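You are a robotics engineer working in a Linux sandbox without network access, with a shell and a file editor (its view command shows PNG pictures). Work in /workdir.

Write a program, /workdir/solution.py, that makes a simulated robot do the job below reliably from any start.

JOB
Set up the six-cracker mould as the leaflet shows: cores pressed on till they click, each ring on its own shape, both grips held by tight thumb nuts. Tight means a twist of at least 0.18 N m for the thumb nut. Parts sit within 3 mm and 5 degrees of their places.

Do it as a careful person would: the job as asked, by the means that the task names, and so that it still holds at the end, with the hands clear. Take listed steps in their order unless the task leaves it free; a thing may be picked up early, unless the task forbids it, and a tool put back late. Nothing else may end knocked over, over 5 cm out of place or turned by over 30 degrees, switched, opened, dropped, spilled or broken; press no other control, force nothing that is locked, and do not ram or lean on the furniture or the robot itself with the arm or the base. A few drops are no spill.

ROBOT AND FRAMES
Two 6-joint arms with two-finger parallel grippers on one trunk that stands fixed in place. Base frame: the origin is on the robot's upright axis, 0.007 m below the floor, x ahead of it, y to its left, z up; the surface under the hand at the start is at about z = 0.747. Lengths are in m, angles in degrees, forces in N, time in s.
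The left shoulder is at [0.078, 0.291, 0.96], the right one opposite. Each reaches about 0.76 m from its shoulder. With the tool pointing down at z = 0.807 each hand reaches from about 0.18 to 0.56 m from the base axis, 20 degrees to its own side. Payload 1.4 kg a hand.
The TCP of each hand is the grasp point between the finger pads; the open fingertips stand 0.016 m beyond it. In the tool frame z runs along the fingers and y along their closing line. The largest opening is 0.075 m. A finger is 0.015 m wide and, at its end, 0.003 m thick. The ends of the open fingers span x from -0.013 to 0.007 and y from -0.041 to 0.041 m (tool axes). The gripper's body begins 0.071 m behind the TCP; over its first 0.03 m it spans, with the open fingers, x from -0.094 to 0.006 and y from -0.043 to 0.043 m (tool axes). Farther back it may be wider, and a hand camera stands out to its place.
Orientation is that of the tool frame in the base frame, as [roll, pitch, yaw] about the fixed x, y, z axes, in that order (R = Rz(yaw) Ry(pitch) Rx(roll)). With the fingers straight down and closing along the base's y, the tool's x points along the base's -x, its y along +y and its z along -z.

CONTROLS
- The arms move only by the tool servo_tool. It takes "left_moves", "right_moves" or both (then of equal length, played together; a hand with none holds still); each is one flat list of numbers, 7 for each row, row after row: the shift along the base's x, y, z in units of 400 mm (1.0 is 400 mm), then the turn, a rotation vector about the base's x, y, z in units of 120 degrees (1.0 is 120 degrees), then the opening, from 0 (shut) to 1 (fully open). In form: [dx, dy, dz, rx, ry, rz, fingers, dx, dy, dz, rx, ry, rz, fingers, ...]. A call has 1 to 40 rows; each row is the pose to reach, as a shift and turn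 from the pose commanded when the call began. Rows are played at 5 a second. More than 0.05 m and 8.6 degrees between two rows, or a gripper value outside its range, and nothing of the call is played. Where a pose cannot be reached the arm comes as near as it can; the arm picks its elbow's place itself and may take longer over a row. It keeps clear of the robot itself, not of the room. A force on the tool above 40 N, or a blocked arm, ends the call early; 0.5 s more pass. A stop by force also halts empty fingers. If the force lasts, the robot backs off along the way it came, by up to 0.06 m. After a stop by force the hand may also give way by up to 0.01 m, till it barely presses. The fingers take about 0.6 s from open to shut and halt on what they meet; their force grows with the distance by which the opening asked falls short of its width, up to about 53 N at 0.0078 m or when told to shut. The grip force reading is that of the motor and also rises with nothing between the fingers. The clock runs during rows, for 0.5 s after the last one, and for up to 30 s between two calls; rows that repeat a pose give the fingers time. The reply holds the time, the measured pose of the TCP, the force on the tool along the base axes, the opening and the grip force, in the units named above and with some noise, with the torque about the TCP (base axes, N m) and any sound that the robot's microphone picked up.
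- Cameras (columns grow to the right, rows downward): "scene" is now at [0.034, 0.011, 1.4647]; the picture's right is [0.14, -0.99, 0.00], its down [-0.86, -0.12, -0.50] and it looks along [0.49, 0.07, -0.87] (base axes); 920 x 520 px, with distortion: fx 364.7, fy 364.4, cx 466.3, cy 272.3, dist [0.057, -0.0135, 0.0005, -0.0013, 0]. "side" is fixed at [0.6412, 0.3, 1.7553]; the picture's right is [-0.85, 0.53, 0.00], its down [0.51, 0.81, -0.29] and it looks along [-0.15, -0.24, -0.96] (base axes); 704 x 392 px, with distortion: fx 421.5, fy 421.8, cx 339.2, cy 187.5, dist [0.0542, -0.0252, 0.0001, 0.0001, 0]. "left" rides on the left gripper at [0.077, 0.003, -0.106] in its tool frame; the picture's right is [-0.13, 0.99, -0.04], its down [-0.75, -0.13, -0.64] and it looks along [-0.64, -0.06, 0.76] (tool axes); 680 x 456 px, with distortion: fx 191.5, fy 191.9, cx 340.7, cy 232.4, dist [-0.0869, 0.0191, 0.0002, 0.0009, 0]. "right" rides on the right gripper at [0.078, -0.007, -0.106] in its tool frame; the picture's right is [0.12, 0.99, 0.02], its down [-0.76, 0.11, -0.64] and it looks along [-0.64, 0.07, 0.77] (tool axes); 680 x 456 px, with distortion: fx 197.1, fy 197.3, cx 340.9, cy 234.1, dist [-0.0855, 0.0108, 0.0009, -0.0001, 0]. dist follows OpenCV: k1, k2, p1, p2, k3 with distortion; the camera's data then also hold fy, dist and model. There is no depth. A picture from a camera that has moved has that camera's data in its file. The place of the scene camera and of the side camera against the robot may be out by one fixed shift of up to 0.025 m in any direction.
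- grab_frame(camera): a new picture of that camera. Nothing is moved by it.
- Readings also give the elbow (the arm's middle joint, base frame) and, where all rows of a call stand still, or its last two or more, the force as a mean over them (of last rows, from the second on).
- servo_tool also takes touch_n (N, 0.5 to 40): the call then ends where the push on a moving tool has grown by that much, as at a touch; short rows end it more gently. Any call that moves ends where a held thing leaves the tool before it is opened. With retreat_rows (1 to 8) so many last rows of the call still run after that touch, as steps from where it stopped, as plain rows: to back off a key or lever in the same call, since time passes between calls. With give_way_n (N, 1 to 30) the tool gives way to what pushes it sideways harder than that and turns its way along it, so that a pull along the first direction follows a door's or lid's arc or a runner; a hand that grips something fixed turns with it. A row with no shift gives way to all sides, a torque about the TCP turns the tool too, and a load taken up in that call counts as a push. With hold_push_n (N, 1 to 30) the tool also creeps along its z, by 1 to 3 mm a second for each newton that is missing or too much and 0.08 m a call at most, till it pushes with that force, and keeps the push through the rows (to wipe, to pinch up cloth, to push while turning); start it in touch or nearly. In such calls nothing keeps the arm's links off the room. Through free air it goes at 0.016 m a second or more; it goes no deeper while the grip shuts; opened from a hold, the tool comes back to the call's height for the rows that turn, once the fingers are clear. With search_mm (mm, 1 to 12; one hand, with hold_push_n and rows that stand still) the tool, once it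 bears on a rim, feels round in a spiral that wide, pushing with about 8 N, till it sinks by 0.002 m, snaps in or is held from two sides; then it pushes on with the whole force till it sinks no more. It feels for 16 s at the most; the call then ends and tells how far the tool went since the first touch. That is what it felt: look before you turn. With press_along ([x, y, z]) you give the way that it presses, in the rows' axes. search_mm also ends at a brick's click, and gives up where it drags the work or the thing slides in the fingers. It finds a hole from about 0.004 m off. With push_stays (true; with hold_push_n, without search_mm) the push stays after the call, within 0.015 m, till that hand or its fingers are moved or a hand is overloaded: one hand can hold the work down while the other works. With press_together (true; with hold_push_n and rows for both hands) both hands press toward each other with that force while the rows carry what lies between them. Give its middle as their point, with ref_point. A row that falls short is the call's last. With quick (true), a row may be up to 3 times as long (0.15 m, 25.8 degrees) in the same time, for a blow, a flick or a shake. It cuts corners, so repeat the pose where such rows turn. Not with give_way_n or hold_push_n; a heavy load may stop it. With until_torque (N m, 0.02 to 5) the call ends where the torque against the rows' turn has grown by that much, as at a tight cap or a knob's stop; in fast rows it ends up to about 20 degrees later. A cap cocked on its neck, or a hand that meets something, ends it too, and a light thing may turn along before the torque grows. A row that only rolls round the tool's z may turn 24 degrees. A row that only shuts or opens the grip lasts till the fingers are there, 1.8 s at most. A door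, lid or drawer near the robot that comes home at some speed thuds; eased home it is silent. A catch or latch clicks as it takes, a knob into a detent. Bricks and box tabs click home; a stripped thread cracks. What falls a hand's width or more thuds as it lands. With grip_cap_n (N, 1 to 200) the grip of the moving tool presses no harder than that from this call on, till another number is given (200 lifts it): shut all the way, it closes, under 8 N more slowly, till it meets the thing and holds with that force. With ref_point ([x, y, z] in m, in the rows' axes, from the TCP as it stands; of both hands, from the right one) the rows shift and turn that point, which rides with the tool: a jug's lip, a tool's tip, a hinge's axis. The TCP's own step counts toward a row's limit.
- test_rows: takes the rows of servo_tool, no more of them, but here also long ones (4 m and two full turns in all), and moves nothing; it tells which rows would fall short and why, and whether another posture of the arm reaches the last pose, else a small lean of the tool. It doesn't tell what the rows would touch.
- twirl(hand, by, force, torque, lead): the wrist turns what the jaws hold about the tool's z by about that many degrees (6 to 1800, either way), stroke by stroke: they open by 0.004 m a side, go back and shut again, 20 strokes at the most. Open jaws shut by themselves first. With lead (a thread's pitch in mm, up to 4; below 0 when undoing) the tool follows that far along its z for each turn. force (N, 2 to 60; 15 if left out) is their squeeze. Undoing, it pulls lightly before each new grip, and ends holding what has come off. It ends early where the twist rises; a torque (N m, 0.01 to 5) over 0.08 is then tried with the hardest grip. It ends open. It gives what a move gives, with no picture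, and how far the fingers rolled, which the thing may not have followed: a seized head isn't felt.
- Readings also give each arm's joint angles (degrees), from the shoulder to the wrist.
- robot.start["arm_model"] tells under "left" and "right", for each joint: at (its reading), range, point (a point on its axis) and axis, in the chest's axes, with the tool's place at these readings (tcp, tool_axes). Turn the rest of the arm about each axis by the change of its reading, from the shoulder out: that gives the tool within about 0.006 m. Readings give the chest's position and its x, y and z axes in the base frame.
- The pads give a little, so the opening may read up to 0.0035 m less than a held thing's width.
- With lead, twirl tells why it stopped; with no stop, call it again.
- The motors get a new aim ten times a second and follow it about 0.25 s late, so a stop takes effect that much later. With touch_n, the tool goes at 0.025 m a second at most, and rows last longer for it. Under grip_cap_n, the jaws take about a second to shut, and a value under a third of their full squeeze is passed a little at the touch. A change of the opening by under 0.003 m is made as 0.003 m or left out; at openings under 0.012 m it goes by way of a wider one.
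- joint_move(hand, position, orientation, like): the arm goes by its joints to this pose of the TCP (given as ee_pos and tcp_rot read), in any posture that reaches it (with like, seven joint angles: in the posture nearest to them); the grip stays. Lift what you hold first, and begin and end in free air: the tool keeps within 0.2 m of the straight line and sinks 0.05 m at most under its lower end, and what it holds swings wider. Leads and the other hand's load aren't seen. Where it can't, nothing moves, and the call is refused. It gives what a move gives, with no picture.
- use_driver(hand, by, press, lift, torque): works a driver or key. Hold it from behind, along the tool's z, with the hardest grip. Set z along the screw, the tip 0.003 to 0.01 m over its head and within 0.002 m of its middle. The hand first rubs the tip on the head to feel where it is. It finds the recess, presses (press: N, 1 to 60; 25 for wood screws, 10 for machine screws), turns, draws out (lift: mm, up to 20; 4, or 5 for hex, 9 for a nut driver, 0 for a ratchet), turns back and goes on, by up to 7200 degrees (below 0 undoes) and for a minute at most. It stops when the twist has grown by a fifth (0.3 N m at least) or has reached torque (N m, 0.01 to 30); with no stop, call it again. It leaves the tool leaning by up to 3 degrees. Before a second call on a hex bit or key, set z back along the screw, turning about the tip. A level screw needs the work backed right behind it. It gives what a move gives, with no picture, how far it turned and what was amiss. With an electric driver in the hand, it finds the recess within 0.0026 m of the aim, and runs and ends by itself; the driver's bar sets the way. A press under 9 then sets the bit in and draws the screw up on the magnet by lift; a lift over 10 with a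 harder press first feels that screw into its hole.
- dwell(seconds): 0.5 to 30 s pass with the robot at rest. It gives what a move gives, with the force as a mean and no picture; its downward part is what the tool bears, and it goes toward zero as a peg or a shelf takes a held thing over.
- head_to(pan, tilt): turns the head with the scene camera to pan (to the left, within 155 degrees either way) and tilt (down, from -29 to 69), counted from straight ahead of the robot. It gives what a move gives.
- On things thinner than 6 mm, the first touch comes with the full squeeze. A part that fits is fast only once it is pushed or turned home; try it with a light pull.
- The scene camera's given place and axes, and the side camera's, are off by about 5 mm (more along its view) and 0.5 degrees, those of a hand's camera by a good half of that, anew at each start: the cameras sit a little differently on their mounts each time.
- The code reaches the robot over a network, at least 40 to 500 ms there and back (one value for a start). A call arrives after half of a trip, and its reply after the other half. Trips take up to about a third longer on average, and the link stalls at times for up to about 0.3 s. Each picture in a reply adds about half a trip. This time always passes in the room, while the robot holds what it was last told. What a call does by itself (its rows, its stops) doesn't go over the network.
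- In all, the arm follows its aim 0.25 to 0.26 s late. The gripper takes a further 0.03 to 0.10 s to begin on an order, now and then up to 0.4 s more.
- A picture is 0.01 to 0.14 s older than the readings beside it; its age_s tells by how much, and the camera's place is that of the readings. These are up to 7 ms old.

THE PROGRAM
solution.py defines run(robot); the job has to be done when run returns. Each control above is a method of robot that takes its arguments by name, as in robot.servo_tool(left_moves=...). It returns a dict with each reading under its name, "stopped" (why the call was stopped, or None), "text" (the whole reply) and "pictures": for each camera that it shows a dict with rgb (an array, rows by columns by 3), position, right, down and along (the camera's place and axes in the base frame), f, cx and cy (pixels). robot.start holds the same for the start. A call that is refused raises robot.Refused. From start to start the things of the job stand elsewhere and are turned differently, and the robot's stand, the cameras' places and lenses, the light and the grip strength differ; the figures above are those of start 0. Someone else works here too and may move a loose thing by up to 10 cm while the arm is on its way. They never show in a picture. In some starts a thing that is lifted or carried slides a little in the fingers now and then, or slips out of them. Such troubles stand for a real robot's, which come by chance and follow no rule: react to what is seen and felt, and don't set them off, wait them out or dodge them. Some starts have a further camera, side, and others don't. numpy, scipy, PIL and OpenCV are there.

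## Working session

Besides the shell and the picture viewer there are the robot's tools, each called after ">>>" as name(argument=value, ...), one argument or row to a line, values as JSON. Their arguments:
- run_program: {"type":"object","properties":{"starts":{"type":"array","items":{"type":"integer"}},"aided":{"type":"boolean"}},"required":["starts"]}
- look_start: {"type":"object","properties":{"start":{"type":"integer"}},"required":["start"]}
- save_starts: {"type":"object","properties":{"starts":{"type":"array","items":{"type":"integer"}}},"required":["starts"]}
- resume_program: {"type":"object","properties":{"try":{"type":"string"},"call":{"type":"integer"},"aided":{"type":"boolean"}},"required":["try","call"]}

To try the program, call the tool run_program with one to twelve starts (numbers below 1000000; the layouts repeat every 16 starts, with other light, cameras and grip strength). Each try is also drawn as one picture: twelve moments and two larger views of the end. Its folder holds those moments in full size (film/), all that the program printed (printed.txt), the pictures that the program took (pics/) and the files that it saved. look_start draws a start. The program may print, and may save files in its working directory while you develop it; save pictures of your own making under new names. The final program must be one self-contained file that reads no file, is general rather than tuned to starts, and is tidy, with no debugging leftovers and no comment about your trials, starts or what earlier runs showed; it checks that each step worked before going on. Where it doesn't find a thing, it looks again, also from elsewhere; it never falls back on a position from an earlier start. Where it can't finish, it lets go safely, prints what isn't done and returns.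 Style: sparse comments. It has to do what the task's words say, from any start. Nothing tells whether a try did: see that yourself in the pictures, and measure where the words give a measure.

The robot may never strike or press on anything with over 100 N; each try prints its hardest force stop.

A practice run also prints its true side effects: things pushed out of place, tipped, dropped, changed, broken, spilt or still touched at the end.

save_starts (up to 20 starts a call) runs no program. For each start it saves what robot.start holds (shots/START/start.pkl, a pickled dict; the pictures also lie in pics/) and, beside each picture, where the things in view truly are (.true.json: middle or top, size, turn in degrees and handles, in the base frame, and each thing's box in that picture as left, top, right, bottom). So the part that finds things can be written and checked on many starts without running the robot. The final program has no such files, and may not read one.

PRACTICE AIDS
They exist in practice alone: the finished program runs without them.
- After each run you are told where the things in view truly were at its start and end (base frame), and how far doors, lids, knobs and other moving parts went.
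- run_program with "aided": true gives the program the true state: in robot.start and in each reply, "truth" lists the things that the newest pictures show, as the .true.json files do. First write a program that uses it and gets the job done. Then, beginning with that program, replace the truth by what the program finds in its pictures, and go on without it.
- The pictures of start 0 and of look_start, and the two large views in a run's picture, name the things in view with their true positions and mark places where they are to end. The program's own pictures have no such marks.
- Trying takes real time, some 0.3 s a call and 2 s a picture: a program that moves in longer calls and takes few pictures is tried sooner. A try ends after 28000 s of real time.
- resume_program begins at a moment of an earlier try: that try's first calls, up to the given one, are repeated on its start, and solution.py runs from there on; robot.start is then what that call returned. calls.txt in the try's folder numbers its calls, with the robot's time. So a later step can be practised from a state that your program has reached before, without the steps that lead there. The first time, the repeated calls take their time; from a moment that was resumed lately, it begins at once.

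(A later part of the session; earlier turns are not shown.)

```bash
cd /workdir; cat dev/src/i_handling.py dev/src/j_job.py
```

```text
# ---------------------------------------------------------------- handling the parts

class Worker(Cell):
    """The single operations of the job. Each checks its result and raises Trouble if it failed."""

    def regrasp(self, move):
        """The planned grasp adapted to where the part is now seen, and the opening for it."""
        poses = grasps(move.part, move.part.T, move.lean, move.by_ends)[0]
        costs, openings = Room(self.bench, move.part).rate(move.arm, poses, move.part.width(move.by_ends))
        turns = abs(wrap(np.array([azimuth_of(T) for T in poses]) - azimuth_of(move.pick)))
        off = norm(apply(poses, [PINCH])[:, 0] - move.part.middle, axis=1)
        costs = np.where(turns < rad(50), costs + 3 * turns + 150 * off, np.inf)
        if costs.min() == np.inf:
            raise Trouble(f"there is no room to take a {move.part}")
        return poses[costs.argmin()], openings[costs.argmin()]

    def take(self, move):
        arm, part = move.arm, move.part
        arm.opening = FULL_GAP
        self.approach(arm, move.pick, 0.04, rad(3.5))
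        first = arm.look()
        self.bench.align(first, part.middle)
        self.locate(part, [first], 0.007)
        T, opening = self.regrasp(move)
        arm.fingers(opening)
        for tolerance in np.array([0.004, 0.005, 0.006]) + 0.002 * (self.bench.inset(part.middle) < 0):
            middle = part.middle
            arm.land(T, 0.04, free=True)
            self.sight(part, [first, arm.look()], 0.003)
            T = shifted(T, part.middle - middle)
            miss = (apply(arm.tool, PINCH) - apply(T, PINCH)) @ rot_z(azimuth_of(T))
            note('  landed', mm(miss), 'opening', mm(opening))  # dev
            if norm(miss * [1, 0.5, 1]) < tolerance:
                break
            arm.rise(0.03)
        else:
            raise Trouble(f"the hand does not get to a {part}")
        hold = pose((inv(arm.tool) @ part.T)[:3, 3] * [1, 0, 1], (inv(T) @ part.T)[:3, :3])
        if not arm.clasp(part.width(move.by_ends), 20 if part.kind == "nut" else 200):
            raise Trouble(f"the fingers did not close on a {part}")
        arm.held, arm.hold = part, hold
        arm.rise(0.04)
        self.check_hold(arm, arm.look(), 0.002, 0.0015)

    def check_hold(self, arm, view, level_sigma, height_sigma):
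        """Fits the held part anew, for it may have slid in the fingers."""
        part = arm.held
        if not arm.gripping:
            raise Trouble(f"a {part} slipped out of the fingers")
        sigma = [level_sigma, 0.0003, height_sigma, 0.005, 0.04, 0.01]
        fit = Fit([view], part.shape, view.tool @ arm.hold, sigma, reaches=(8, 5, 3, 2), axes=rot_z(azimuth_of(view.tool)))
        snap(view, [(part.shape, fit.T)], f'held {fit.merit:.2f} {fit.count}')  # dev
        d = difference(fit.T, view.tool @ arm.hold).reshape(2, 3) @ rot_z(azimuth_of(view.tool)); note('  held', mm(d[0]), deg(d[1]).round(1), 'merit %.2f' % fit.merit, 'gap', mm(arm.gap - arm.width))  # dev
        if part.kind == "nut" and part.upright:
            arm.hold = inv(view.tool) @ find_bore(view, part, view.tool @ arm.hold)[0]
        elif fit.merit > 0.3:
            arm.hold = inv(view.tool) @ fit.T

    def let_go(self, arm):
        """Takes the load off the arm, opens as far as there is room and lifts the hand away."""
        part, arm.held = arm.held, None
        arm.relax()
        arm.fingers(Room(self.bench, part).rate(arm, shifted(arm.tool, 0.004 * UP), arm.gap + 0.001)[1])
        arm.rise(0.035)

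    def set_down(self, arm, place):
        part = arm.held
        self.approach(arm, place, 0.04)
        self.check_hold(arm, arm.look(), 0.001, 0.002)
        T = shifted(place, (self.bench.board[2, 3] - 0.003 - apply(place @ arm.hold, part.bulk)[:, 2].min()) * UP)
        arm.land(T, 0.04)
        arm.bear(arm.solve(T), 1.5)
        note('  set down', mm(difference(arm.tool, T)[:3]), 'tilt %.0f' % deg(tilt_of(part.T)))  # dev
        self.let_go(arm)
        part.settle(self.bench.board[2, 3])

    def plate_seen(self, view):
        """The plate's pose as it appears to a hand, with that arm's errors in it."""
        fit = self.bench.fit_plate(view, [0.004, 0.004, 0.004, 0.008, 0.008, 0.015], (12, 8, 5, 3, 2))
        if fit.count < 25 or fit.found < 0.3:
            raise Trouble("the hand does not find the plate")
        return fit.T

    def sight_seat(self, arm, seat):
        """The plate, the held part's offset from its seat, and the direction from that part to the camera."""
        view = arm.look()
        self.check_hold(arm, view, 0.0007, 0.002)
        plate, middle = self.plate_seen(view), (view.tool @ arm.hold)[:3, 3]
        return plate, middle - (plate @ seat.place)[:3, 3], (view.eye - middle) / norm(view.eye - middle)

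    def insert(self, move):
        """Brings the held part onto its pin, pad or stud, and returns the joint angles at which it is home.

        One camera tells poorly how far off a small part is held. One that misses rests at a known height, which tells it.
        So a nut is first set down beside its stud's middle on purpose."""
        arm, part, seat = move.arm, move.part, move.seat
        self.approach(arm, move.place, seat.clear + 0.03)
        arm.land(shifted(move.place, (seat.clear + 0.01) * UP), 0.02, free=True)
        plate = self.sight_seat(arm, seat)[0]
        note('  plate seen', mm(difference(plate @ seat.place, self.bench.plate @ seat.place)))  # dev
        T, drift, doubt, sunk, arm.sounds = move.place, np.zeros(3), 12.0 * seat.small, seat.sunk, []
        for step in seat.tries:
            T = seat.hand_for(plate, T, arm.hold)
            aside = rot_z(azimuth_of(T)) @ step
            home = shifted(T, aside - drift)
            arm.land(shifted(home, (seat.entry - 0.003) * UP), seat.clear - seat.entry + 0.022)
            arm.bear(arm.solve(home), 3, 0.04)
            seen, off, sight = self.sight_seat(arm, seat)
            moved = ((seen - plate) @ seat.place)[:3, 3] * [1, 1, 0]
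            axes = rot_z(azimuth_of(T)); note('  peck', self.robot.n, part.kind, mm(off @ axes), 'aimed', mm(step), 'drift', mm(drift @ axes)[:2], 'moved', mm(moved @ axes)[:2], 'motor', mm(difference(arm.tool, home)[:3] @ axes))  # dev
            plate, drift = shifted(plate, moved), drift + 0.4 * np.clip(off + moved - aside, -0.003, 0.003) * [1, 1, 0]
            height = seat.clear - 0.006
            while not seat.small and seat.sunk < off[2] < height:
                arm.wiggle(shifted(home, off[2] * UP), 3)
                arm.bear(arm.solve(home), 3)
                height, off = off[2] - 0.001, self.sight_seat(arm, seat)[1]
                note('  wiggle', self.robot.n, part.kind, mm(off @ axes))  # dev
            centred = norm(off[:2]) < 0.006 and (not seat.small or norm(np.cross(off - 0.001 * UP, sight)) < 0.003)
            if centred and off[2] < sunk and not step[1]:
                seat.part, part.seat, part.failures = part, seat, 0
                return arm.solve(home)
            if seat.small and abs(seat.entry - off[2]) < 0.0035 + step[1]:
                unexplained = (seat.entry - off[2]) / (doubt * sight[2] ** 2 + 1)
                arm.hold = shifted(arm.hold, doubt * sight[2] * unexplained * sight @ T[:3, :3])
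                doubt, sunk = doubt / (doubt * sight[2] ** 2 + 1) / 2, seat.sunk - unexplained
            arm.rise(max(seat.entry - off[2], 0) + 0.008)
        raise Trouble(f"the {seat} does not go on")

    def press(self, arm, seat, home):
        for force in (13, 20, 26, 31, 35):
            if arm.sounds or arm.bear(home, force, may_stop=True)["stopped"]:
                break
            note('  press', force, arm.sounds, self.robot.last[arm.name + '_contact_force'], mm(difference(arm.tool, arm.true_pose(home))[:3]))  # dev
        seat.done = any("snap" in sound or "click" in sound for sound in arm.sounds)
        arm.bear(home, 0)

    def press_again(self, seat):
        """Takes hold of a part that is not quite home and presses it once more."""
        part = seat.part
        move = Planner(self.bench, self.hands, part).to_seat([seat])
        if move.cost == np.inf:
            raise Trouble(f"the {seat} is out of reach")
        arm = move.arm
        arm.opening = self.regrasp(move)[1]
        self.approach(arm, move.place, 0.035)
        T = self.plate_seen(arm.look()) @ inv(self.bench.plate) @ move.place
        arm.land(T)
        home, arm.hold, arm.sounds = arm.solve(T), inv(T) @ part.T, []
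        if arm.clasp(part.width()) and part.kind == "core":
            self.press(arm, seat, home)
            low = arm.tool[2, 3]
            arm.bear(home, -4)
            seat.done |= arm.tool[2, 3] < low + 0.004
            arm.bear(home, 3)
        elif arm.gripping:
            arm.wiggle(T, 3)
            arm.bear(home, 8)
        self.let_go(arm)
        self.confirm(arm, seat)

    def confirm(self, arm, seat):
        """Looks whether a part that the hand has left sits as it should."""
        part, view = seat.part, arm.look()
        part.T, place = self.bench.plate @ seat.place, self.plate_seen(view) @ seat.place
        shape = [part.body.filled()] if part.body.wall else part.shape
        fit = Fit([view], shape, place, [0.0007, 0.0007, 0.003, 0.04, 0.04, 0.03], self.bench.solids(part), (6, 4, 2))
        off = inv(place) @ fit.T
        snap(view, [(shape, fit.T)], f'seated {fit.merit:.2f}')  # dev
        note('  confirm', self.robot.n, seat, mm(off[:3, 3]), 'tilt %.1f merit %.2f' % (deg(tilt_of(off)), fit.merit))  # dev
        if fit.merit < (0.2 if seat.small else 0.1) and not seat.done:
            seat.vacate()
            raise Trouble(f"the {seat} has left its place")
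        if not seat.small:
            seat.done = off[2, 3] < seat.sunk and tilt_of(off) < rad(4.5)
        if not seat.done and part.kind != "nut":
            raise Trouble(f"the {seat} is not home")

    def put_in(self, move):
        arm, seat = move.arm, move.seat
        home = self.insert(move)
        if seat.kind == "core":
            self.press(arm, seat, home)
        self.let_go(arm)
        self.confirm(arm, seat)

    def tighten(self, seat):
        """Runs a nut down its stud, stroke by stroke, and twists it tight."""
        nut = seat.part
        pinch = seat.place[:3, 3] + nut.pinch + (0.002 - self.bench.k * NUT_TRAVEL) * UP
        arm, lean, azimuths = Planner(self.bench, self.hands, nut).stroke(apply(self.bench.plate, pinch))
        note('tighten', seat, arm.name, deg(lean).round(), deg(azimuths[[0, -1]]).round())  # dev
        opening = arm.opening = nut.width() + 0.014
        self.approach(arm, hand_pose(apply(self.bench.plate, pinch), azimuths[0], lean), 0.035)
        point = apply(self.plate_seen(arm.look()), pinch)
        arm.land(hand_pose(point, azimuths[0], lean))
        turned_by, idle_twists = 0.0, [0.08]
        for _ in range(60):
            if not arm.clasp(nut.width(), 40):
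                break
            note('  grip', self.robot.n, mm(apply(arm.tool, PINCH) - point), mm(arm.gap), 'twist', arm.twist)  # dev
            stopped = servo({arm: arm.tracing(hand_pose(point, azimuths, lean), 2)}, may_stop=True, until_torque=0.21)["stopped"]
            turned_by += wrap(azimuths[0] - azimuth_of(arm.tool))
            note('  stroke', self.robot.n, deg(turned_by).round(), mm(apply(arm.tool, PINCH) - point), 'twist', arm.twist, (stopped or '')[:18])  # dev
            if stopped or arm.twist > np.median(idle_twists) + 0.12:
                seat.done = self.twist_tight(arm, point, lean, azimuths, opening, np.median(idle_twists))
            else:
                idle_twists.append(arm.twist)
            if seat.done or turned_by > rad(9 * 360):
                break
            self.swing_back(arm, point, lean, azimuths[0], opening)
        self.let_go(arm)
        self.confirm(arm, seat)
        if not seat.done:
            raise Trouble(f"the {seat} does not get tight")

    def swing_back(self, arm, point, lean, azimuth, opening):
        """Opens, and turns the hand about a nut to a new azimuth."""
        arm.relax(opening)
        turn = wrap(azimuth - azimuth_of(arm.tool))
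        shares = np.linspace(0, 1, int(abs(turn) / rad(7)) + 3)
        heights = 0.005 * np.minimum(3 * np.sin(np.pi * shares), 1)[:, None]
        servo({arm: arm.tracing(hand_pose(point + heights * UP, azimuth + (shares - 1) * turn, lean))})
        for _ in range(3):
            short = point[2] - apply(arm.tool, PINCH)[2]
            if abs(short) > 0.0025:
                servo({arm: [arm.above(arm.aim, short)] * 2})

    def twist_tight(self, arm, point, lean, azimuths, opening, idle_twist):
        """Turns on in small steps until the twist is well over the one asked for; tells whether it got there."""
        start = min(azimuths.mean() + rad(25), azimuths[0])
        self.swing_back(arm, point, lean, start, opening)
        arm.fingers(0)
        twists = [0.0]
        for azimuth in np.arange(start, max(start - rad(70), azimuths[-1]), -rad(3)):
            servo({arm: arm.tracing(hand_pose(point, azimuth - rad([0, 3]), lean))})
            twists.append(arm.twist - max(idle_twist, 0.08))
            if np.mean(twists[-2:]) > FIRM_TWIST or (len(twists) > 6 and max(twists[-3:]) < 0.06):
                break
        note('  twists', np.array(twists), idle_twist, arm.sounds)  # dev
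        return np.mean(twists[-2:]) > FIRM_TWIST

    def plate_holds(self, distance):
        """How each hand takes the plate to slide it: by a near dowel, or by the grip on that."""
        bench, room = self.bench, Room(self.bench)
        for arm, seat in zip(self.arms, bench.steps[2]):
            height, width = (0.008, 0.036) if seat.part else (0.005, 0.006)
            poses = bench.plate @ hand_pose(bench.k * np.array([-DOWEL_X, -arm.side * STUD_Y, height]), 0, LEANS)
            costs, openings = room.rate(arm, poses, bench.k * width)
            costs[arm.spare(shifted(poses, (distance + 0.015) * bench.plate[:3, 0])) < 0] += 10
            best = (costs + lean_cost(LEANS - rad(25))).argmin()
            if costs[best] == np.inf:
                raise Trouble("there is no room to take the plate")
            yield arm, poses[best], openings[best], bench.k * width

    def slide_board(self, distance):
        """Both hands lead the plate away from the robot by a distance. They bear down on it so that the board goes along."""
        bench, way, holds = self.bench, self.bench.plate[:3, 0], {}
        for arm, T, opening, width in list(self.plate_holds(distance)):
            arm.opening = opening
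            self.approach(arm, T, 0.035, alone=False)
            holds[arm] = self.plate_seen(arm.look()) @ inv(bench.plate) @ T
            arm.land(holds[arm])
            note('  at plate', mm(difference(arm.tool, holds[arm])[:3]))  # dev
            if not arm.clasp(width):
                raise Trouble("the fingers did not close on the plate")
            note('slide', mm(distance), arm.name, deg(np.pi - tilt_of(T)).round(), mm(arm.gap), 'board', mm(bench.board[:2, 3]))  # dev
        gone = np.zeros(3)
        for pull in np.sign(distance) * np.array([7, 10, 13]):
            steps = np.linspace(gone @ way, distance, int(abs(distance - gone @ way) / 0.004) + 2)
            paths = {arm: [arm.pushing(arm.solve(shifted(T, s * way)), pull * way - 7 * UP) for s in steps] for arm, T in holds.items()}
            servo({arm: [*np.linspace(arm.aim, path[0], 6), *path[1:]] for arm, path in paths.items()})
            gone = np.mean([(arm.tool - T)[:3, 3] for arm, T in holds.items()], 0)
            note('  gone', mm(gone), [self.robot.last[a.name + '_contact_force'] for a in holds])  # dev
            if (distance - gone @ way) * np.sign(distance) < 0.01:
                break
        servo({arm: np.linspace(arm.aim, arm.q, 7) for arm in holds})
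        bench.move_plate(shifted(bench.plate, 0.95 * gone))
        for arm in holds:
            self.let_go(arm)

    def recover(self):
        """Puts down what a hand still holds and lifts the hands off the work."""
        for arm in self.arms:
            arm.read(self.robot.dwell(seconds=0.5))
            part = arm.held
            if part and not part.seat and arm.gripping:
                arm.relax()
                arm.rise(0.03)
                place = Planner(self.bench, self.hands, part).put_aside(arm)
                if place is not None:
                    self.set_down(arm, place)
            if self.bench and arm.tool[2, 3] < self.bench.plate[2, 3] + 0.05:
                self.let_go(arm)
            arm.held = None


# ---------------------------------------------------------------- the job

EASY_REACH, LONGEST_DRAW = {"core": 0.595, "nut": 0.56, **dict.fromkeys(SIDES, 0.63)}, 0.135
MOST_SETBACKS, MOST_ROUNDS = 8, 40


class Job(Worker):
    """Decides what to do next."""

    busy = None

    def wanted_draw(self):
        """How far the board has to be drawn up to bring the seats and the rings within easy reach."""
        bench = self.bench
        places = [(seat.kind, apply(bench.plate, seat.place[:3, 3])) for seat in bench.seats if seat.small]
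        places += [(part.kind, part.middle) for part in bench.loose if part.kind in SIDES]
        for draw in np.arange(0, LONGEST_DRAW, 0.005):
            if all(min(arm.distance(X - draw * bench.plate[:3, 0]) for arm in self.hands) < EASY_REACH[kind] for kind, X in places):
                return draw
        return LONGEST_DRAW

    def deliver(self, part, seats, shunned=None):
        """Brings a part into one of the seats by as many moves as that needs; with no seats, just out of the way."""
        self.busy = part
        for _ in range(5):
            if not part.inspected:
                self.inspect(part)
            planner = Planner(self.bench, self.hands, part, shunned)
            move = planner.to_seat(seats) if part.upright and not self.bench.over_plate(part.middle) else NO_MOVE
            if move.cost > 3:
                detour = planner.to_spot(seats)
                move = cheapest([move, detour._replace(cost=detour.cost + 1.5)])
            note('MOVE', self.robot.n, part.kind, mm(part.middle), 'tilt %.0f' % deg(tilt_of(part.T)), 'cost %.1f' % move.cost, move.cost < np.inf and (move.arm.name, int(round(deg(move.lean))), int(deg(azimuth_of(move.pick))), str(move.seat), mm(move.place[:3, 3]).tolist(), int(deg(azimuth_of(move.place))), int(180 - deg(tilt_of(move.place)))))  # dev
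            if move.cost == np.inf:
                return False
            self.take(move)
            if move.seat:
                self.put_in(move)
                return True
            self.set_down(move.arm, move.place)
            if not seats:
                return True
        raise Trouble(f"a {part} does not get to its place")

    def make_room(self, part):
        """Moves one of a part's neighbours away from it; tells whether there was one that could be moved."""
        others = sorted((other for other in self.bench.loose if other is not part), key=lambda other: other.distance(part.middle))
        return any(self.deliver(other, [], part) for other in others if other.distance(part.middle) < part.half_width + 0.04)

    def draw_board(self, draw):
        """Secures a part that might fall off the table; once there is none, draws the board up."""
        bench = self.bench
        ahead = [part for part in bench.loose if bench.on_brink(part) and bench.inset(part.middle) < 0]
        parts = [part for part in bench.loose if part in ahead or bench.on_brink(part) and part.failures < 3]
        parts.sort(key=lambda p: (p.failures, bench.inset(p.middle)))
        if any(self.deliver(part, []) for part in parts) or any(map(self.make_room, parts)):
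            return
        if ahead:
            raise Trouble(f"a {ahead[0]} lies in the board's way")
        self.slide_board(bench.drawn - draw)

    def free(self, part):
        """Does something about a part that cannot be taken as it lies; tells whether there was anything to do."""
        arm, self.busy = self.nearest_hand(part.middle), part
        if part.verified:
            return self.make_room(part)
        self.locate(part, [self.look_at(arm, part.middle, height=0.08)], 0.025)
        return True

    def advance(self, step):
        """Does one thing towards a step of the leaflet."""
        bench = self.bench
        for seat in step:
            if seat.part and not seat.finished:
                self.busy = seat.part
                return self.tighten(seat) if seat.kind == "nut" else self.press_again(seat)
        seats = [seat for seat in step if not seat.part]
        parts = [part for part in bench.loose if any(seat.kind == part.kind for seat in seats)]
        parts.sort(key=lambda p: (p.failures - 3 * bench.over_plate(p.middle), not bench.on_brink(p), p.lying,
                                  self.nearest_hand(p.middle).distance(p.middle)))
        if any(self.deliver(part, [seat for seat in seats if seat.kind == part.kind]) for part in parts) or any(map(self.free, parts)):
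            return None
        bench.phantoms = []
        self.sweep()
        raise Trouble(f"no part for the {seats[0]} can be had")

    def attempt(self, action, *arguments):
        """Tries an action and tells whether it worked; after a failure the hands are brought clear."""
        self.busy = None
        try:
            action(*arguments)
        except (Trouble, self.robot.Refused) as trouble:
            note('TROUBLE', self.robot.n, trouble, [f.name for f in _tb.extract_tb(trouble.__traceback__)][1:])  # dev
            self.setbacks += 1
            if self.busy:
                self.busy.failures += 1
            if self.setbacks > MOST_SETBACKS:
                raise
            print(f"Trying again: {trouble}")
            self.attempt(self.recover)
            return False
        return True

    def insist(self, action):
        while not self.attempt(action):
            continue
        self.setbacks = 0

    def work(self, until, action, argument):
        """Looks the bench over and does one more thing, until the goal is met."""
        for _ in range(MOST_ROUNDS):
            if until():
                return
            self.attempt(self.survey)
            save(self, ' '.join(str(int(sum(s.done for s in st))) for st in self.bench.steps))  # dev
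            if self.attempt(action, argument):
                self.setbacks = 0
        raise Trouble("the work makes no headway")

    def put_back(self):
        self.survey()
        if self.bench.drawn > 0.025:
            self.slide_board(self.bench.drawn - 0.005)
            self.survey()
        note('drawn at end', mm(self.bench.drawn))  # dev
        if self.bench.drawn > 0.035:
            raise Trouble("the board is not back in its place")

    def prepare(self):
        self.insist(self.get_bearings)
        self.attempt(self.sweep)

    def assemble(self):
        bench, draw = self.bench, self.wanted_draw()
        note('k %.3f draw %.3f' % (bench.k, draw), 'board', mm(bench.board_half), 'strip', mm(bench.strip))  # dev
        if bench.drawn > 0.02: draw = 0  # dev
        if len(self.hands) > 1:
            self.work(lambda: bench.drawn > draw - 0.028, self.draw_board, draw)
        for step in bench.steps:
            if bench.steps.index(step) < self.skip: continue  # dev
            self.work(lambda: all(seat.finished for seat in step), self.advance, step)
        self.insist(self.put_back)

    def withdraw(self):
        for action in (self.recover, self.overview):
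            with contextlib.suppress(Trouble, self.robot.Refused):
                action()


def run(robot):
    job = Job(robot)
    try:
        job.prepare()
        job.assemble()
    except (Trouble, robot.Refused) as trouble:
        print(f"Stopping: {trouble}")
        job.withdraw()
    undone = [str(seat) for seat in (job.bench.seats if job.bench else sum(leaflet_steps(1), [])) if not seat.done]
    print("Not done: " + ", ".join(undone) if undone else "The mould is set up.")
```

```bash
cd /workdir; cat dev/src/f_bench.py dev/src/h_cell.py
```

```text
# ---------------------------------------------------------------- what lies where

MAP_CELL, MAP_SIZE = 0.0015, 700


class Bench:
    """The plate, the board under it and the loose parts, as last seen."""

    def __init__(self, plate, k):
        self.plate, self.k, self.parts, self.phantoms = plate, k, [], []
        self.board, self.board_half = plate @ pose(k * np.array([-0.1, 0, PLATE_FOOT])), k * np.array([0.185, 0.275])
        self.home, self.strip, self.steps, self.search_afield = self.board, 0.0, leaflet_steps(k), False
        self.corner, self.clutter = self.board[:3, 3] - MAP_CELL * MAP_SIZE / 2, None

    @property
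    def seats(self):
        return [seat for step in self.steps for seat in step]

    @property
    def loose(self):
        return [part for part in self.parts if part.seat is None]

    @property
    def table(self):
        return self.board[2, 3] - self.k * BOARD_THICKNESS

    @property
    def drawn(self):
        return -(inv(self.home) @ self.board)[0, 3]

    def move_plate(self, T):
        """Over more than a nudge, the board and what lies on it go along with the plate."""
        before, self.plate = self.plate, pose([*T[:2, 3], self.plate[2, 3]], rot_z(yaw_of(T)))
        if norm((self.plate - before)[:3, 3]) > 0.015:
            for part in self.loose:
                part.T, part.verified = self.plate @ inv(before) @ part.T if self.inset(part.middle) > 0 else part.T, False
            self.board = self.plate @ inv(before) @ self.board
        for seat in self.seats:
            if seat.part:
                seat.part.T = self.plate @ seat.place

    def inset(self, X):
        """How far inside the board's edge these points are."""
        return (self.board_half - abs(apply(inv(self.board), X)[..., :2])).min(-1)

    def over_plate(self, X, margin=0.0):
        return (abs(apply(inv(self.plate), X)[..., :2]) < self.k * np.array([0.085, 0.16]) + margin).all(-1)

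    def on_brink(self, part):
        """Whether a part lies on the strip of table before the board, at the board's near edge, or may roll there."""
        return apply(inv(self.board), part.middle)[0] + self.board_half[0] < (0.045 if part.lying else 0.008)

    def on_top(self, point):
        """Whether a point is over the board or the table, and not over the plate or the floor."""
        return not self.over_plate(point) and (self.inset(point) > -0.005 or apply(inv(self.home), point)[0] > -self.board_half[0] - self.strip)

    def level(self, X):
        return np.where(self.inset(X) < 0, self.table, self.board[2, 3])

    def board_corners(self, margin=0.0):
        return apply(self.board, [(*(self.board_half + margin) * s, 0) for s in ((1, 1), (-1, 1), (-1, -1), (1, -1))])

    def solids(self, but=None):
        return [(plate_shape(self.k), self.plate)] + [(p.shape, p.T) for p in self.parts if p is not but]

    def landmarks(self):
        """What shows where the plate is: its bare pads, and the rings and grips that sit on it."""
        rings, grips = self.steps[1:3]
        shape = [pad for pad, seat in zip(pad_tops(self.k), rings) if not seat.done]
        return shape + [seat.part.body.filled(seat.place[:3, 3]) for seat in rings + grips if seat.done]

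    def fit_plate(self, view, sigma, reaches, start=None):
        others = [(p.shape, p.T) for p in self.parts if not (p.seat and p.seat.done) or p.seat.small]
        fit = Fit([view], self.landmarks(), self.plate if start is None else start, sigma, others, reaches)
        snap(view, [(self.landmarks(), fit.T)], f'plate {fit.count} {fit.found:.2f}')  # dev
        return fit

    def track_plate(self, view):
        """Finds the plate again near where it was."""
        poses = [self.plate @ pose(R=rot_z(a)) for a in rad(np.arange(-12, 13, 2))]
        start = search([view], self.landmarks(), poses, 0.04)[0][1]
        fit = self.fit_plate(view, [0.01, 0.01, 1e-5, 1e-5, 1e-5, 0.05], (3, 2, 2), start)
        if fit.merit < 0.25:
            fit = find_plate(view, self.plate[2, 3], self.k, 0.15)
        if not fit:
            raise Trouble("the plate is not to be seen")
        note('plate', mm(difference(fit.T, self.plate)), round(fit.merit, 2))  # dev
        self.move_plate(fit.T)

    def learn_colours(self, views):
        """Sets a camera's white by the grey plate, and its other colours by the things found so far."""
        def pixels(X):
            return np.vstack([v.sample(v.rgb, v.project(X))[v.sees(v.project(X))] for v in views])

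        def field(xs, ys, z):
            return pixels(apply(self.plate, self.k * np.array(list(itertools.product(xs, ys, [z])))))

        def hue(rgb):
            return np.median(chroma(rgb, palette.white), 0)

        palette = views[0].palette
        grey = field(np.linspace(-0.07, 0.07, 9), (-0.12, -0.039, 0.039, 0.12), PLATE_TOP)
        palette.white = np.median((grey + 1) / (grey.mean(1, keepdims=True) + 1), 0).astype(np.float32)
        wood = chroma(field(np.linspace(-0.26, -0.095, 35), np.linspace(-0.22, 0.22, 70), PLATE_FOOT), palette.white)
        board = np.median(wood, 0)
        wood = wood[wood[:, 1] > 0.5 * board[1]]
        grip = np.median(wood[wood[:, 0] > np.percentile(wood[:, 0], 92)], 0)
        around = field(np.linspace(-0.35, 0.2, 40), np.linspace(-0.35, 0.35, 40), PLATE_FOOT)
        table = hue(around[chroma(around, palette.white).sum(1) < -0.35])
        palette.colours.update(board=np.array([0.85 * board, 1.15 * board]), table=np.array([0.8 * table, 1.3 * table]),
                               yellow=np.array(COLOURS["yellow"]), brown=np.maximum(grip, board + [0.15, -0.15]) + [(0, 0), (0.25, 0.05)])
        for colour in ("brown", *SIDES):
            rgb = [np.zeros((0, 3))]
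            for view, part in itertools.product(views, [p for p in self.parts if p.body.colour == colour]):
                X, out, _ = outline(view, part.shape, part.T, self.solids(part))
                X = X - 0.004 * out / norm(out, axis=1, keepdims=True)
                at = view.project(apply(part.T, X if part.body.wall else np.vstack([X, X / 2])))
                rgb.append(view.sample(view.rgb, at)[view.sees(at)])
            rgb = np.vstack(rgb)
            if len(rgb) > 30:
                purity = chroma(rgb, palette.white) @ (np.mean(COLOURS[colour], 0) - np.mean(COLOURS["board"], 0))
                rgb = rgb[purity > np.percentile(purity, 30 if colour in SIDES else 10)]
                shades = [hue(third) for third in np.array_split(rgb[np.argsort(rgb.sum(1))], 3)]
                pads = [field((x - 0.012, x + 0.012), (y - 0.012, y + 0.012), 0) for c, x, y in PAD_PLACES if c == colour]
                palette.colours[colour] = np.array(shades + [hue(np.vstack(pads))] if pads else [1.2 * shades[0]] + shades)
        brass = board + (0.0, 0.6) * (palette.colours["yellow"][-2] - board) - (0.04, 0)
        palette.colours["yellow"] = np.vstack([palette.colours["yellow"], brass])
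        palette.update()
        for view in views:
            view.repaint()

    def find_board(self, view):
        """Finds where the table shows behind the plate, before it, and to both sides alike."""
        bounds = []
        for axis, signs, start, span in ((0, [1], 0.05, (-0.24, 0.24)), (0, [-1], 0.18, (-0.24, 0.24)), (1, [1, -1], 0.2, (-0.22, 0.06))):
            steps = np.arange(start, start + 0.22, 0.002)
            grid = np.full((len(steps), 80, 3), self.k * PLATE_FOOT)
            grid[..., axis], grid[..., 1 - axis] = steps[:, None] * np.resize(signs, 80), np.linspace(*span, 80)
            at = view.project(apply(self.plate, grid))
            table = (view.sample(view.likeness("table"), at) * view.sees(at)).sum(1) / (view.sees(at).sum(1) + 1)
            bounds.append(steps[table > 0.5 * table.max()][[0, -1]])
        (far, _), (near, edge), (side, _) = bounds
        self.board, self.board_half = self.plate @ pose([(far - near) / 2, 0, self.k * PLATE_FOOT]), np.array([(far + near) / 2, side])
        self.fit_board(view, 0.03, 0.0003)
        self.home, self.strip = self.board, edge - near + 0.005

    def fit_board(self, view, size_sigma=1e-5, side_sigma=0.003):
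        """Fits the board's rectangle to where it borders on the table."""
        view.maps["wood"] = 1 - view.likeness("table")
        T, half = self.board, self.board_half
        for reach in (9, 6, 3, 2):
            shape = [Prism("wood", 4, 2 * half[0], -self.k * BOARD_THICKNESS, 0, length=2 * half[1])]
            X, at, across = find_edges(view, outline(view, shape, T, self.solids()), T, reach)

            def misses(d):
                moved = apply(T @ pose([*d[:2], 0], rot_z(d[2])), X * [*(1 + d[3:] / half), 1])
                return np.r_[((view.project(moved) - at) * across).sum(1), d[:3] / [0.03, side_sigma, 0.03], d[3:] / size_sigma]

            d = least_squares(misses, np.zeros(5), loss="soft_l1", f_scale=0.3, x_scale="jac").x
            T, half = T @ pose([*d[:2], 0], rot_z(d[2])), half + d[3:]
        self.board, self.board_half = T, half

    def resting(self, view, part, pixel, R):
        """The pose of a part that rests, turned by R, with its middle at this pixel."""
        height = part.half_height if abs(R[2, 2]) > 0.5 else part.half_width
        beyond = -self.inset(view.on_level(pixel, self.board[2, 3] + height)[0]) / part.half_width
        drop = self.k * BOARD_THICKNESS * np.interp(beyond + 0.8 * (part.kind == "core" and beyond > 0), (0, 0.9, 1.2), (0, 0.5, 1))
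        return pose(view.on_level(pixel, self.board[2, 3] + height - drop)[0], R)

    def rest_sigma(self, part, T, views):
        """How freely a part may lie: flat, unless it is on the plate or may be astride the board's edge."""
        inset = self.inset(T[:3, 3])
        astride = -0.045 < inset < 0.018 if part.kind in SIDES else inset < 0.005 and self.inset(apply(T, part.body.points)).max() > -0.003
        astride |= self.over_plate(T[:3, 3])
        height, tilt = (0.0025 if len(views) > 1 else 0.0004) + 0.0012 * astride, 0.2 if astride else 0.003
        return [0.01, 0.01, height, tilt, tilt, 0.5]

    def match(self, views, part, pixel, radius):
        """The best fit of a part near this pixel of the first view."""
        others, height_known = self.solids(part), part.verified and (part.inspected or self.over_plate(part.middle))
        poses = [pose(part.middle, R) if height_known else self.resting(views[0], part, pixel, R) for R in part.attitudes()]
        found = search(views, part.shape, poses, radius, others)
        fits = []
        for lying in (False, True):
            for score, T in [f for f in found if (abs(f[1][2, 2]) < 0.5) == lying][:1]:
                if score > 0.2:
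                    reaches = (4, 3, 2) if views[0].pixel_size(T[:3, 3]) < 0.0015 else (2, 2)
                    fits.append(Fit(views, part.shape, T, self.rest_sigma(part, T, views), others, reaches))
        return max(fits, key=lambda f: f.merit, default=None)

    def align(self, view, point):
        """Shifts the parts round a point together to where this camera sees them, then fits each."""
        near = [part for part in self.loose if part.T is not None and norm(part.middle - point) < part.body.radius + 0.085]
        shifts = disc(0.012, 0.0015)
        scores = -5 * norm(shifts, axis=1)
        for part in near:
            scores += contrast(view, outline(view, part.shape, part.T, self.solids(part), 4), part.T, shifts, 2.5)[0]
        note('  align', len(near), mm(shifts[scores.argmax()]))  # dev
        for part in near:
            part.T = shifted(part.T, shifts[scores.argmax()])
        for part in near:
            if part.inspected:
                fit = Fit([view], part.shape, part.T, [0.002, 0.002, 1e-4, 1e-3, 1e-3, 0.1], self.solids(part), (3, 2))
                part.T = fit.T if fit.merit > 0.55 else part.T

    def unhidden(self, view, shape, T):
        return len(outline(view, shape, T, self.solids())[0]) / len(outline(view, shape, T)[0])

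    def detect(self, view, kind, margin):
        """Fits of this kind of part to all that the known things leave unexplained, the best first."""
        part, fits = Part(kind, self.k, None), []
        free = view.cover(self.board_corners(margin), 0) & (view.blind == 0) & (view.likeness(part.body.colour) > (0.7 if kind == "core" else 0.5))
        for shape, T in self.solids():
            free &= ~view.cover(apply(T, shape[0].points), 1)
        for _ in range(3):
            known = len(fits)
            solid = free.astype(np.uint8)
            if not part.body.wall:
                solid = cv2.morphologyEx(solid, cv2.MORPH_OPEN, np.ones((3, 3), np.uint8))
            for left, top, width, height, area in cv2.connectedComponentsWithStats(solid)[2][1:]:
                pixel = (left + (width - 1) / 2, top + (height - 1) / 2)
                size = view.pixel_size(view.on_level(pixel, self.board[2, 3])[0])
                if area * size ** 2 < 0.2 * part.body.radius * part.half_width:
                    continue
                fit = self.match([view], part, pixel, min(abs(size * max(width, height) / 2 - part.body.radius) + 0.008, 0.07))
                apart = fit and all(norm(fit.T[:3, 3] - other.T[:3, 3]) > 1.6 * part.half_width for other in fits + self.parts)
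                if apart and fit.merit > 0.3 and self.on_top(fit.T[:3, 3]) and self.unhidden(view, part.shape, fit.T) > 0.5:
                    fits.append(fit)
                    free &= ~view.mask(apply(fit.T, part.body.points), 1)
                else:
                    free[top:top + height, left:left + width] &= width * height > 2500
            if len(fits) == known:
                break
        return sorted(fits, key=lambda f: -f.merit)

    def missing(self, kind):
        return COUNTS[kind] - sum(part.kind == kind for part in self.parts)

    def add_missing(self, view, margin, least=0.3):
        for kind in COUNTS:
            for fit in self.detect(view, kind, margin) if self.missing(kind) else []:
                doubts = sum(norm(fit.T[:3, 3] - place) < 0.015 for place in self.phantoms)
                if fit.merit > (0.6 if doubts else least) and self.missing(kind):
                    self.parts.append(Part(kind, self.k, fit.T, doubts))
                    self.parts[-1].merit = fit.merit  # dev

    def dismiss(self, part):
        self.parts.remove(part)
        self.phantoms.append(part.middle)

    def weed(self, view):
        """Dismisses what the head took for a part, if it does not show in this picture from near by."""
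        for part in self.loose:
            if not part.verified and norm(part.middle - view.eye) < 0.3 and view.sees(view.project(part.points)).all():
                fit = self.match([view], part, view.project(part.middle), 0.015)
                if not fit or fit.merit < 0.3:
                    note('  weeded', part, mm(part.middle), fit and fit.merit)  # dev
                    self.dismiss(part)

    def survey(self, view):
        """Finds the loose parts anew. What a hand has seen from near by stands unless this picture tells otherwise."""
        before = [part for part in self.loose if view.sees(view.project(part.points)).mean() > 0.5]
        self.parts = [part for part in self.parts if part not in before]
        self.add_missing(view, 0.05)
        if self.search_afield:
            self.add_missing(view, 0.16, 0.45)
        found = self.loose
        for old, new in sorted(itertools.product(before, found), key=lambda pair: norm(pair[0].middle - pair[1].middle)):
            if old in before and new in found and old.kind == new.kind and norm(old.middle - new.middle) < 0.013:
                before.remove(old)
                found.remove(new)
                self.parts[self.parts.index(new)] = old
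                old.inspected &= not old.lying
                if not old.verified or not old.inspected:
                    old.T = new.T
        for old in before:
            old.inspected = not old.small
            if self.missing(old.kind):
                self.parts.append(old)

    def map_clutter(self, view):
        """What is not bare table counts as low where it lies beside the board, and as tall where it is large and behind it."""
        X = np.dstack([np.moveaxis(np.indices((MAP_SIZE, MAP_SIZE)), 0, -1) * MAP_CELL + self.corner[:2],
                       np.full((MAP_SIZE, MAP_SIZE), self.table)])
        known = view.cover(self.board_corners(0.004), 1)
        for shape, T in self.solids():
            known |= view.mask(apply(T, shape[0].points), 3)
        taken = (view.sample(np.maximum(view.likeness("table"), known), view.project(X)) < 0.5).astype(np.uint8)
        depth = apply(inv(self.board), X)[..., 0] / self.board_half[0]
        remote = self.inset(X) < -0.035
        for part in self.loose:
            remote &= norm((X - part.middle)[..., :2], axis=-1) > part.body.radius + 0.025
        low = (cv2.morphologyEx(taken, cv2.MORPH_OPEN, np.ones((5, 5))) > 0) & (depth > -1)
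        tall = (cv2.morphologyEx(taken, cv2.MORPH_OPEN, np.ones((25, 25))) > 0) & (depth > 0.7)
        trunk = (abs(X) < TRUNK_CORNER).all(-1)
        self.clutter = self.table + np.select([tall, trunk, low, remote & (depth > -1)], [0.3, 0.09, 0.045, 0.025])

    def relief(self, but=None):
        """The height of the highest thing over each cell of the map."""
        bodies = [self.board_corners()] + [part.points for part in self.parts if part is not but]
        bodies += [apply(self.plate, prism.points) for prism in plate_shape(self.k) + plate_fittings(self.k)]
        heights = np.zeros((MAP_SIZE, MAP_SIZE))
        for X in sorted(bodies, key=lambda X: X[:, 2].max()):
            hull = cv2.convexHull(((X - self.corner)[:, 1::-1] / MAP_CELL).round().astype(np.int32))
            cv2.fillConvexPoly(heights, hull, round(X[:, 2].max(), 3))
        return np.maximum(heights, self.clutter)


# ---------------------------------------------------------------- looking and getting about

# Reach, bearing off the plate, height, azimuth, lean and roll of the views in which a hand gets to know its errors.
CALIBRATION_VIEWS = [
    (0.50, 0, 0.15, 0, 35, 0), (0.58, 0, 0.12, 0, 45, 0), (0.50, 18, 0.11, -50, 30, 20), (0.44, 12, 0.10, -30, 15, 0),
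    (0.38, 25, 0.10, -45, 5, 0), (0.36, 0, 0.17, 0, 35, 0), (0.42, -12, 0.10, 30, 15, 0), (0.50, -14, 0.11, 45, 30, -20),
    (0.53, 0, 0.09, 0, 20, 25), (0.44, 0, 0.08, 0, 0, 0), (0.38, -10, 0.08, 75, -5, 0), (0.52, 5, 0.08, -10, 15, -25)]
WORK_HEIGHT = 0.775
CUBE = np.array(list(itertools.product((-1, 1), repeat=3)))


class Cell:
    """The robot at the bench: what it sees and how it gets about."""

    def __init__(self, robot):
        self.robot, self.arms = robot, [Arm(robot, "left"), Arm(robot, "right")]
        self.palette, self.head_error = Palette(), np.eye(4)
        self.bench, self.hands, self.centre = None, [], np.array([0.6, 0, WORK_HEIGHT])
        self.setbacks, self.whim = 0, np.random.default_rng(0)

    def route(self, arm, goal):
        """Swings to these joint angles, lifted at the shoulder as little as clears everything."""
        ways = [np.array([arm.q, goal]) - [0, lift, 0, 0, 0, 0] for lift in rad([0, 2, 4, 7, 10, 14, 19, 25])]
        blocked = [0]
        if self.bench and arm in self.hands:
            room, points = Room(self.bench, arm.held), hand_points(arm, max(arm.gap, arm.opening))
            if arm.held:
                load = apply(arm.hold, np.vstack([arm.held.bulk * [share, share, 1] for share in (0.2, 0.6, 1)]))
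                points = np.vstack([points, np.pad(load, ((0, 0), (0, 2)))])
            qs = np.array([np.linspace(*way, 30) for way in ways])
            clearance = room.clearance(arm.footing @ forward(arm.side, qs + arm.joint_error(goal, 0)), points + [0, 0, 0, 0.018, 0.012])
            blocked = (clearance < 0).sum(1) + (body_clearance(arm.side, qs, max(arm.gap, arm.opening)) < 0.004).sum(1)
        way = ways[np.argmin(blocked)]
        arm.swing(*(way if way is not ways[0] else []), goal)

    def park(self, arm):
        outward = np.clip(rad(30) - arm.side * arm.bearing(self.centre), 0, rad(50))
        q = np.r_[-outward, rad([-15, 90, 65, 0, 0])]
        if abs(arm.q - q).max() > rad(4):
            self.route(arm, q)

    def approach(self, arm, T, height=0.0, lift=0.0, alone=True):
        """Brings the hand to some height over a pose, and higher still by a lift at the shoulder."""
        for other in self.arms:
            if alone and other is not arm:
                self.park(other)
        self.route(arm, arm.above(arm.solve(T), height) - [0, lift, 0, 0, 0, 0])

    def overview(self):
        for arm in self.arms:
            self.park(arm)
        picture = self.robot.grab_frame(camera="scene")["pictures"]["scene"]
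        view = View(picture, self.head_error @ camera_pose(picture), self.palette)
        view.hide(TRUNK_CORNER * CUBE[1::2], 2)
        for arm in self.arms:
            tool, _, joints = chain(arm.side, arm.q)
            joints = [arm.root - 0.03 * UP, *joints[1:5], apply(tool, PALM.mean(0))]
            for ends in zip(joints, joints[1:]):
                view.hide(np.vstack([end + 0.042 * CUBE for end in ends]), 2)
        return view

    def face_plate(self):
        for pan in (None, 0, 35, -35):
            if pan is not None:
                self.robot.head_to(pan=pan, tilt=50)
            view = self.overview()
            fit = find_plate(view, WORK_HEIGHT, 1, 0.15)
            if fit:
                self.centre = view.on_level(view.project(fit.T[:3, 3]), WORK_HEIGHT)[0]
                self.robot.head_to(pan=float(deg(angle_of(self.centre))), tilt=55)
                return
        raise Trouble("the plate is not to be seen")

    def tour(self, arm):
        """Pictures of the plate from many postures."""
        shots = []
        for reach, off, height, azimuth, lean, roll in CALIBRATION_VIEWS:
            bearing = arm.bearing(self.centre) - arm.side * rad(off)
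            place = (arm.root + min(reach, arm.distance(self.centre) - 0.02) * heading(bearing)) * [1, 1, 0]
            T = hand_pose(place + (WORK_HEIGHT + height) * UP, bearing - arm.side * rad(azimuth), rad(lean), arm.side * rad(roll))
            if arm.spare(T, FULL_GAP) > rad(1):
                self.approach(arm, T)
                shots.append(arm.shoot())
        return shots

    def get_bearings(self):
        """Calibrates the arms and the cameras on the plate and finds the parts."""
        self.face_plate()
        self.hands = [arm for arm in self.arms if arm.distance(self.centre) < 0.8]
        shots, sightings, tips, plate = {arm: self.tour(arm) for arm in self.hands}, [], {}, None
        for arm in self.hands:
            views = [arm.view(*shot) for shot in shots[arm]]
            pixels = find_finger_tips(views, arm.gap)
            if pixels is not None:
                tips[arm] = (views[0], arm.gap, pixels)
            for shot, view in zip(shots[arm], views):
                fit = find_plate(view, WORK_HEIGHT, 1, 1)
                if fit:
                    sightings.append(Sighting(arm, shot, view, Fit([view], pad_tops(1), fit.T, [1] * 6, reaches=(2, 2))))
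                    plate = fit.T
            note('calibration', arm.name, len(views), sum(s.arm is arm for s in sightings), arm in tips)  # dev
            if sum(s.arm is arm for s in sightings) < 5:
                raise Trouble(f"the {arm.name} hand does not find the plate")
        bench = Bench(*calibrate(sightings, tips, plate))
        view = self.overview()
        fit = find_plate(view, bench.plate[2, 3], bench.k, 0.15)
        if not fit:
            raise Trouble("the plate is not to be seen")
        level = pose(fit.T[:3, 3], rot_z(yaw_of(fit.T)))
        error = bench.plate @ inv(Fit([view], pad_tops(bench.k), level, [0.03] * 3 + [1e-4, 1e-4, 0.1], reaches=(2, 2)).T)
        self.head_error, view.T = error @ self.head_error, error @ view.T
        for _ in range(2):
            bench.learn_colours([view])
            bench.find_board(view)
            bench.parts = []
            bench.survey(view)
        for arm in self.hands:
            bench.learn_colours([arm.view(*shot) for shot in shots[arm]])
        bench.map_clutter(view)
        self.bench = bench

    def survey(self):
        view = self.overview()
        self.bench.track_plate(view)
        self.bench.fit_board(view)
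        self.bench.survey(view)
        snap(view, [(p.shape, p.T) for p in self.bench.loose], 'survey', 200)  # dev
        audit(self)  # dev

    def look_at(self, arm, point, side=None, height=0.055):
        """A picture of a point from near by: low down, and from along the line of this azimuth if one is given."""
        beyond, lean, azimuth = mesh((0, 0.025, 0.05), LEANS[::2], AZIMUTHS)
        poses = hand_pose(point + height * UP + beyond[:, None] * heading(azimuth), azimuth, lean)
        costs = Room(self.bench).rate(arm, poses, FULL_GAP)[0] + 3 * (arm.spare(poses, FULL_GAP) < rad(5)) + 20 * beyond
        costs += lean_cost(lean - rad(15)) - 0.3 * np.cos(azimuth - arm.bearing(point)) + 0.5 * self.setbacks * self.whim.random(costs.shape)
        if side is not None:
            costs += 6 * np.sin(azimuth - side) ** 2
        if costs.min() == np.inf:
            raise Trouble("a place cannot be looked at")
        arm.opening = FULL_GAP
        self.approach(arm, poses[costs.argmin()])
        return arm.look()

    def nearest_hand(self, point):
        return min(self.hands, key=lambda arm: abs(arm.distance(point) - 0.4))

    def sweep(self):
        """The hands look over the board for what the head does not find."""
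        bench = self.bench
        for y, x in itertools.product((0.7, 0, -0.7), (-0.7, 0.3)):
            if any(bench.missing(kind) for kind in COUNTS):
                point = apply(bench.board, [*bench.board_half * (x, y), 0])
                arm = self.nearest_hand(point)
                point += (np.clip(arm.distance(point), 0.24, 0.58) - arm.distance(point)) * heading(arm.bearing(point))
                view = self.look_at(arm, point, height=0.14)
                bench.weed(view)
                bench.add_missing(view, 0.1, 0.55)
                snap(view, [(p.shape, p.T) for p in bench.loose], 'sweep', 220)  # dev
        bench.search_afield |= any(bench.missing(kind) for kind in COUNTS)

    def sight(self, part, views, radius):
        """Fits a loose part to a hand's pictures of it; tells whether it shows in them."""
        fit = self.bench.match(views, part, views[0].project(part.middle), radius)
        for view in views: snap(view, [(part.shape, fit.T if fit else part.T)], f'{part.kind} {fit.merit if fit else 0:.2f}')  # dev
        if fit: note('  locate', part.kind, mm(fit.T[:3, 3] - part.middle), 'tilt %.0f merit %.2f' % (deg(tilt_of(fit.T)), fit.merit))  # dev
        if not fit or fit.merit < (0.2 if part.kind in SIDES else 0.26):
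            return False
        part.T, part.verified = fit.T, True
        return True

    def locate(self, part, views, radius):
        if not self.sight(part, views, radius):
            self.bench.dismiss(part)
            raise Trouble(f"a {part} is not where it was seen")

    def inspect(self, part):
        """Tells from two sides whether a core or a nut stands or lies, and which end is which."""
        arm = self.nearest_hand(part.middle)
        views = [self.look_at(arm, part.middle, angle_of(part.T[:, 2]) + np.pi / 2 if part.lying else arm.bearing(part.middle) + np.pi / 4)]
        self.bench.align(views[0], part.middle)
        views.append(self.look_at(arm, part.middle, azimuth_of(arm.tool) + np.pi / 2))
        self.locate(part, views, 0.008)
        if part.lying and max(squareness(view, part) for view in views) < 0.65:
            views = [self.look_at(arm, part.middle, angle_of(part.T[:, 2]), 0.04), *views]
            self.locate(part, views, 0.003)
        if is_reversed(max(views, key=lambda view: squareness(view, part)), part):
            part.T = part.T @ pose(2 * part.body.centre, rot_x(np.pi))
        part.inspected = True
```

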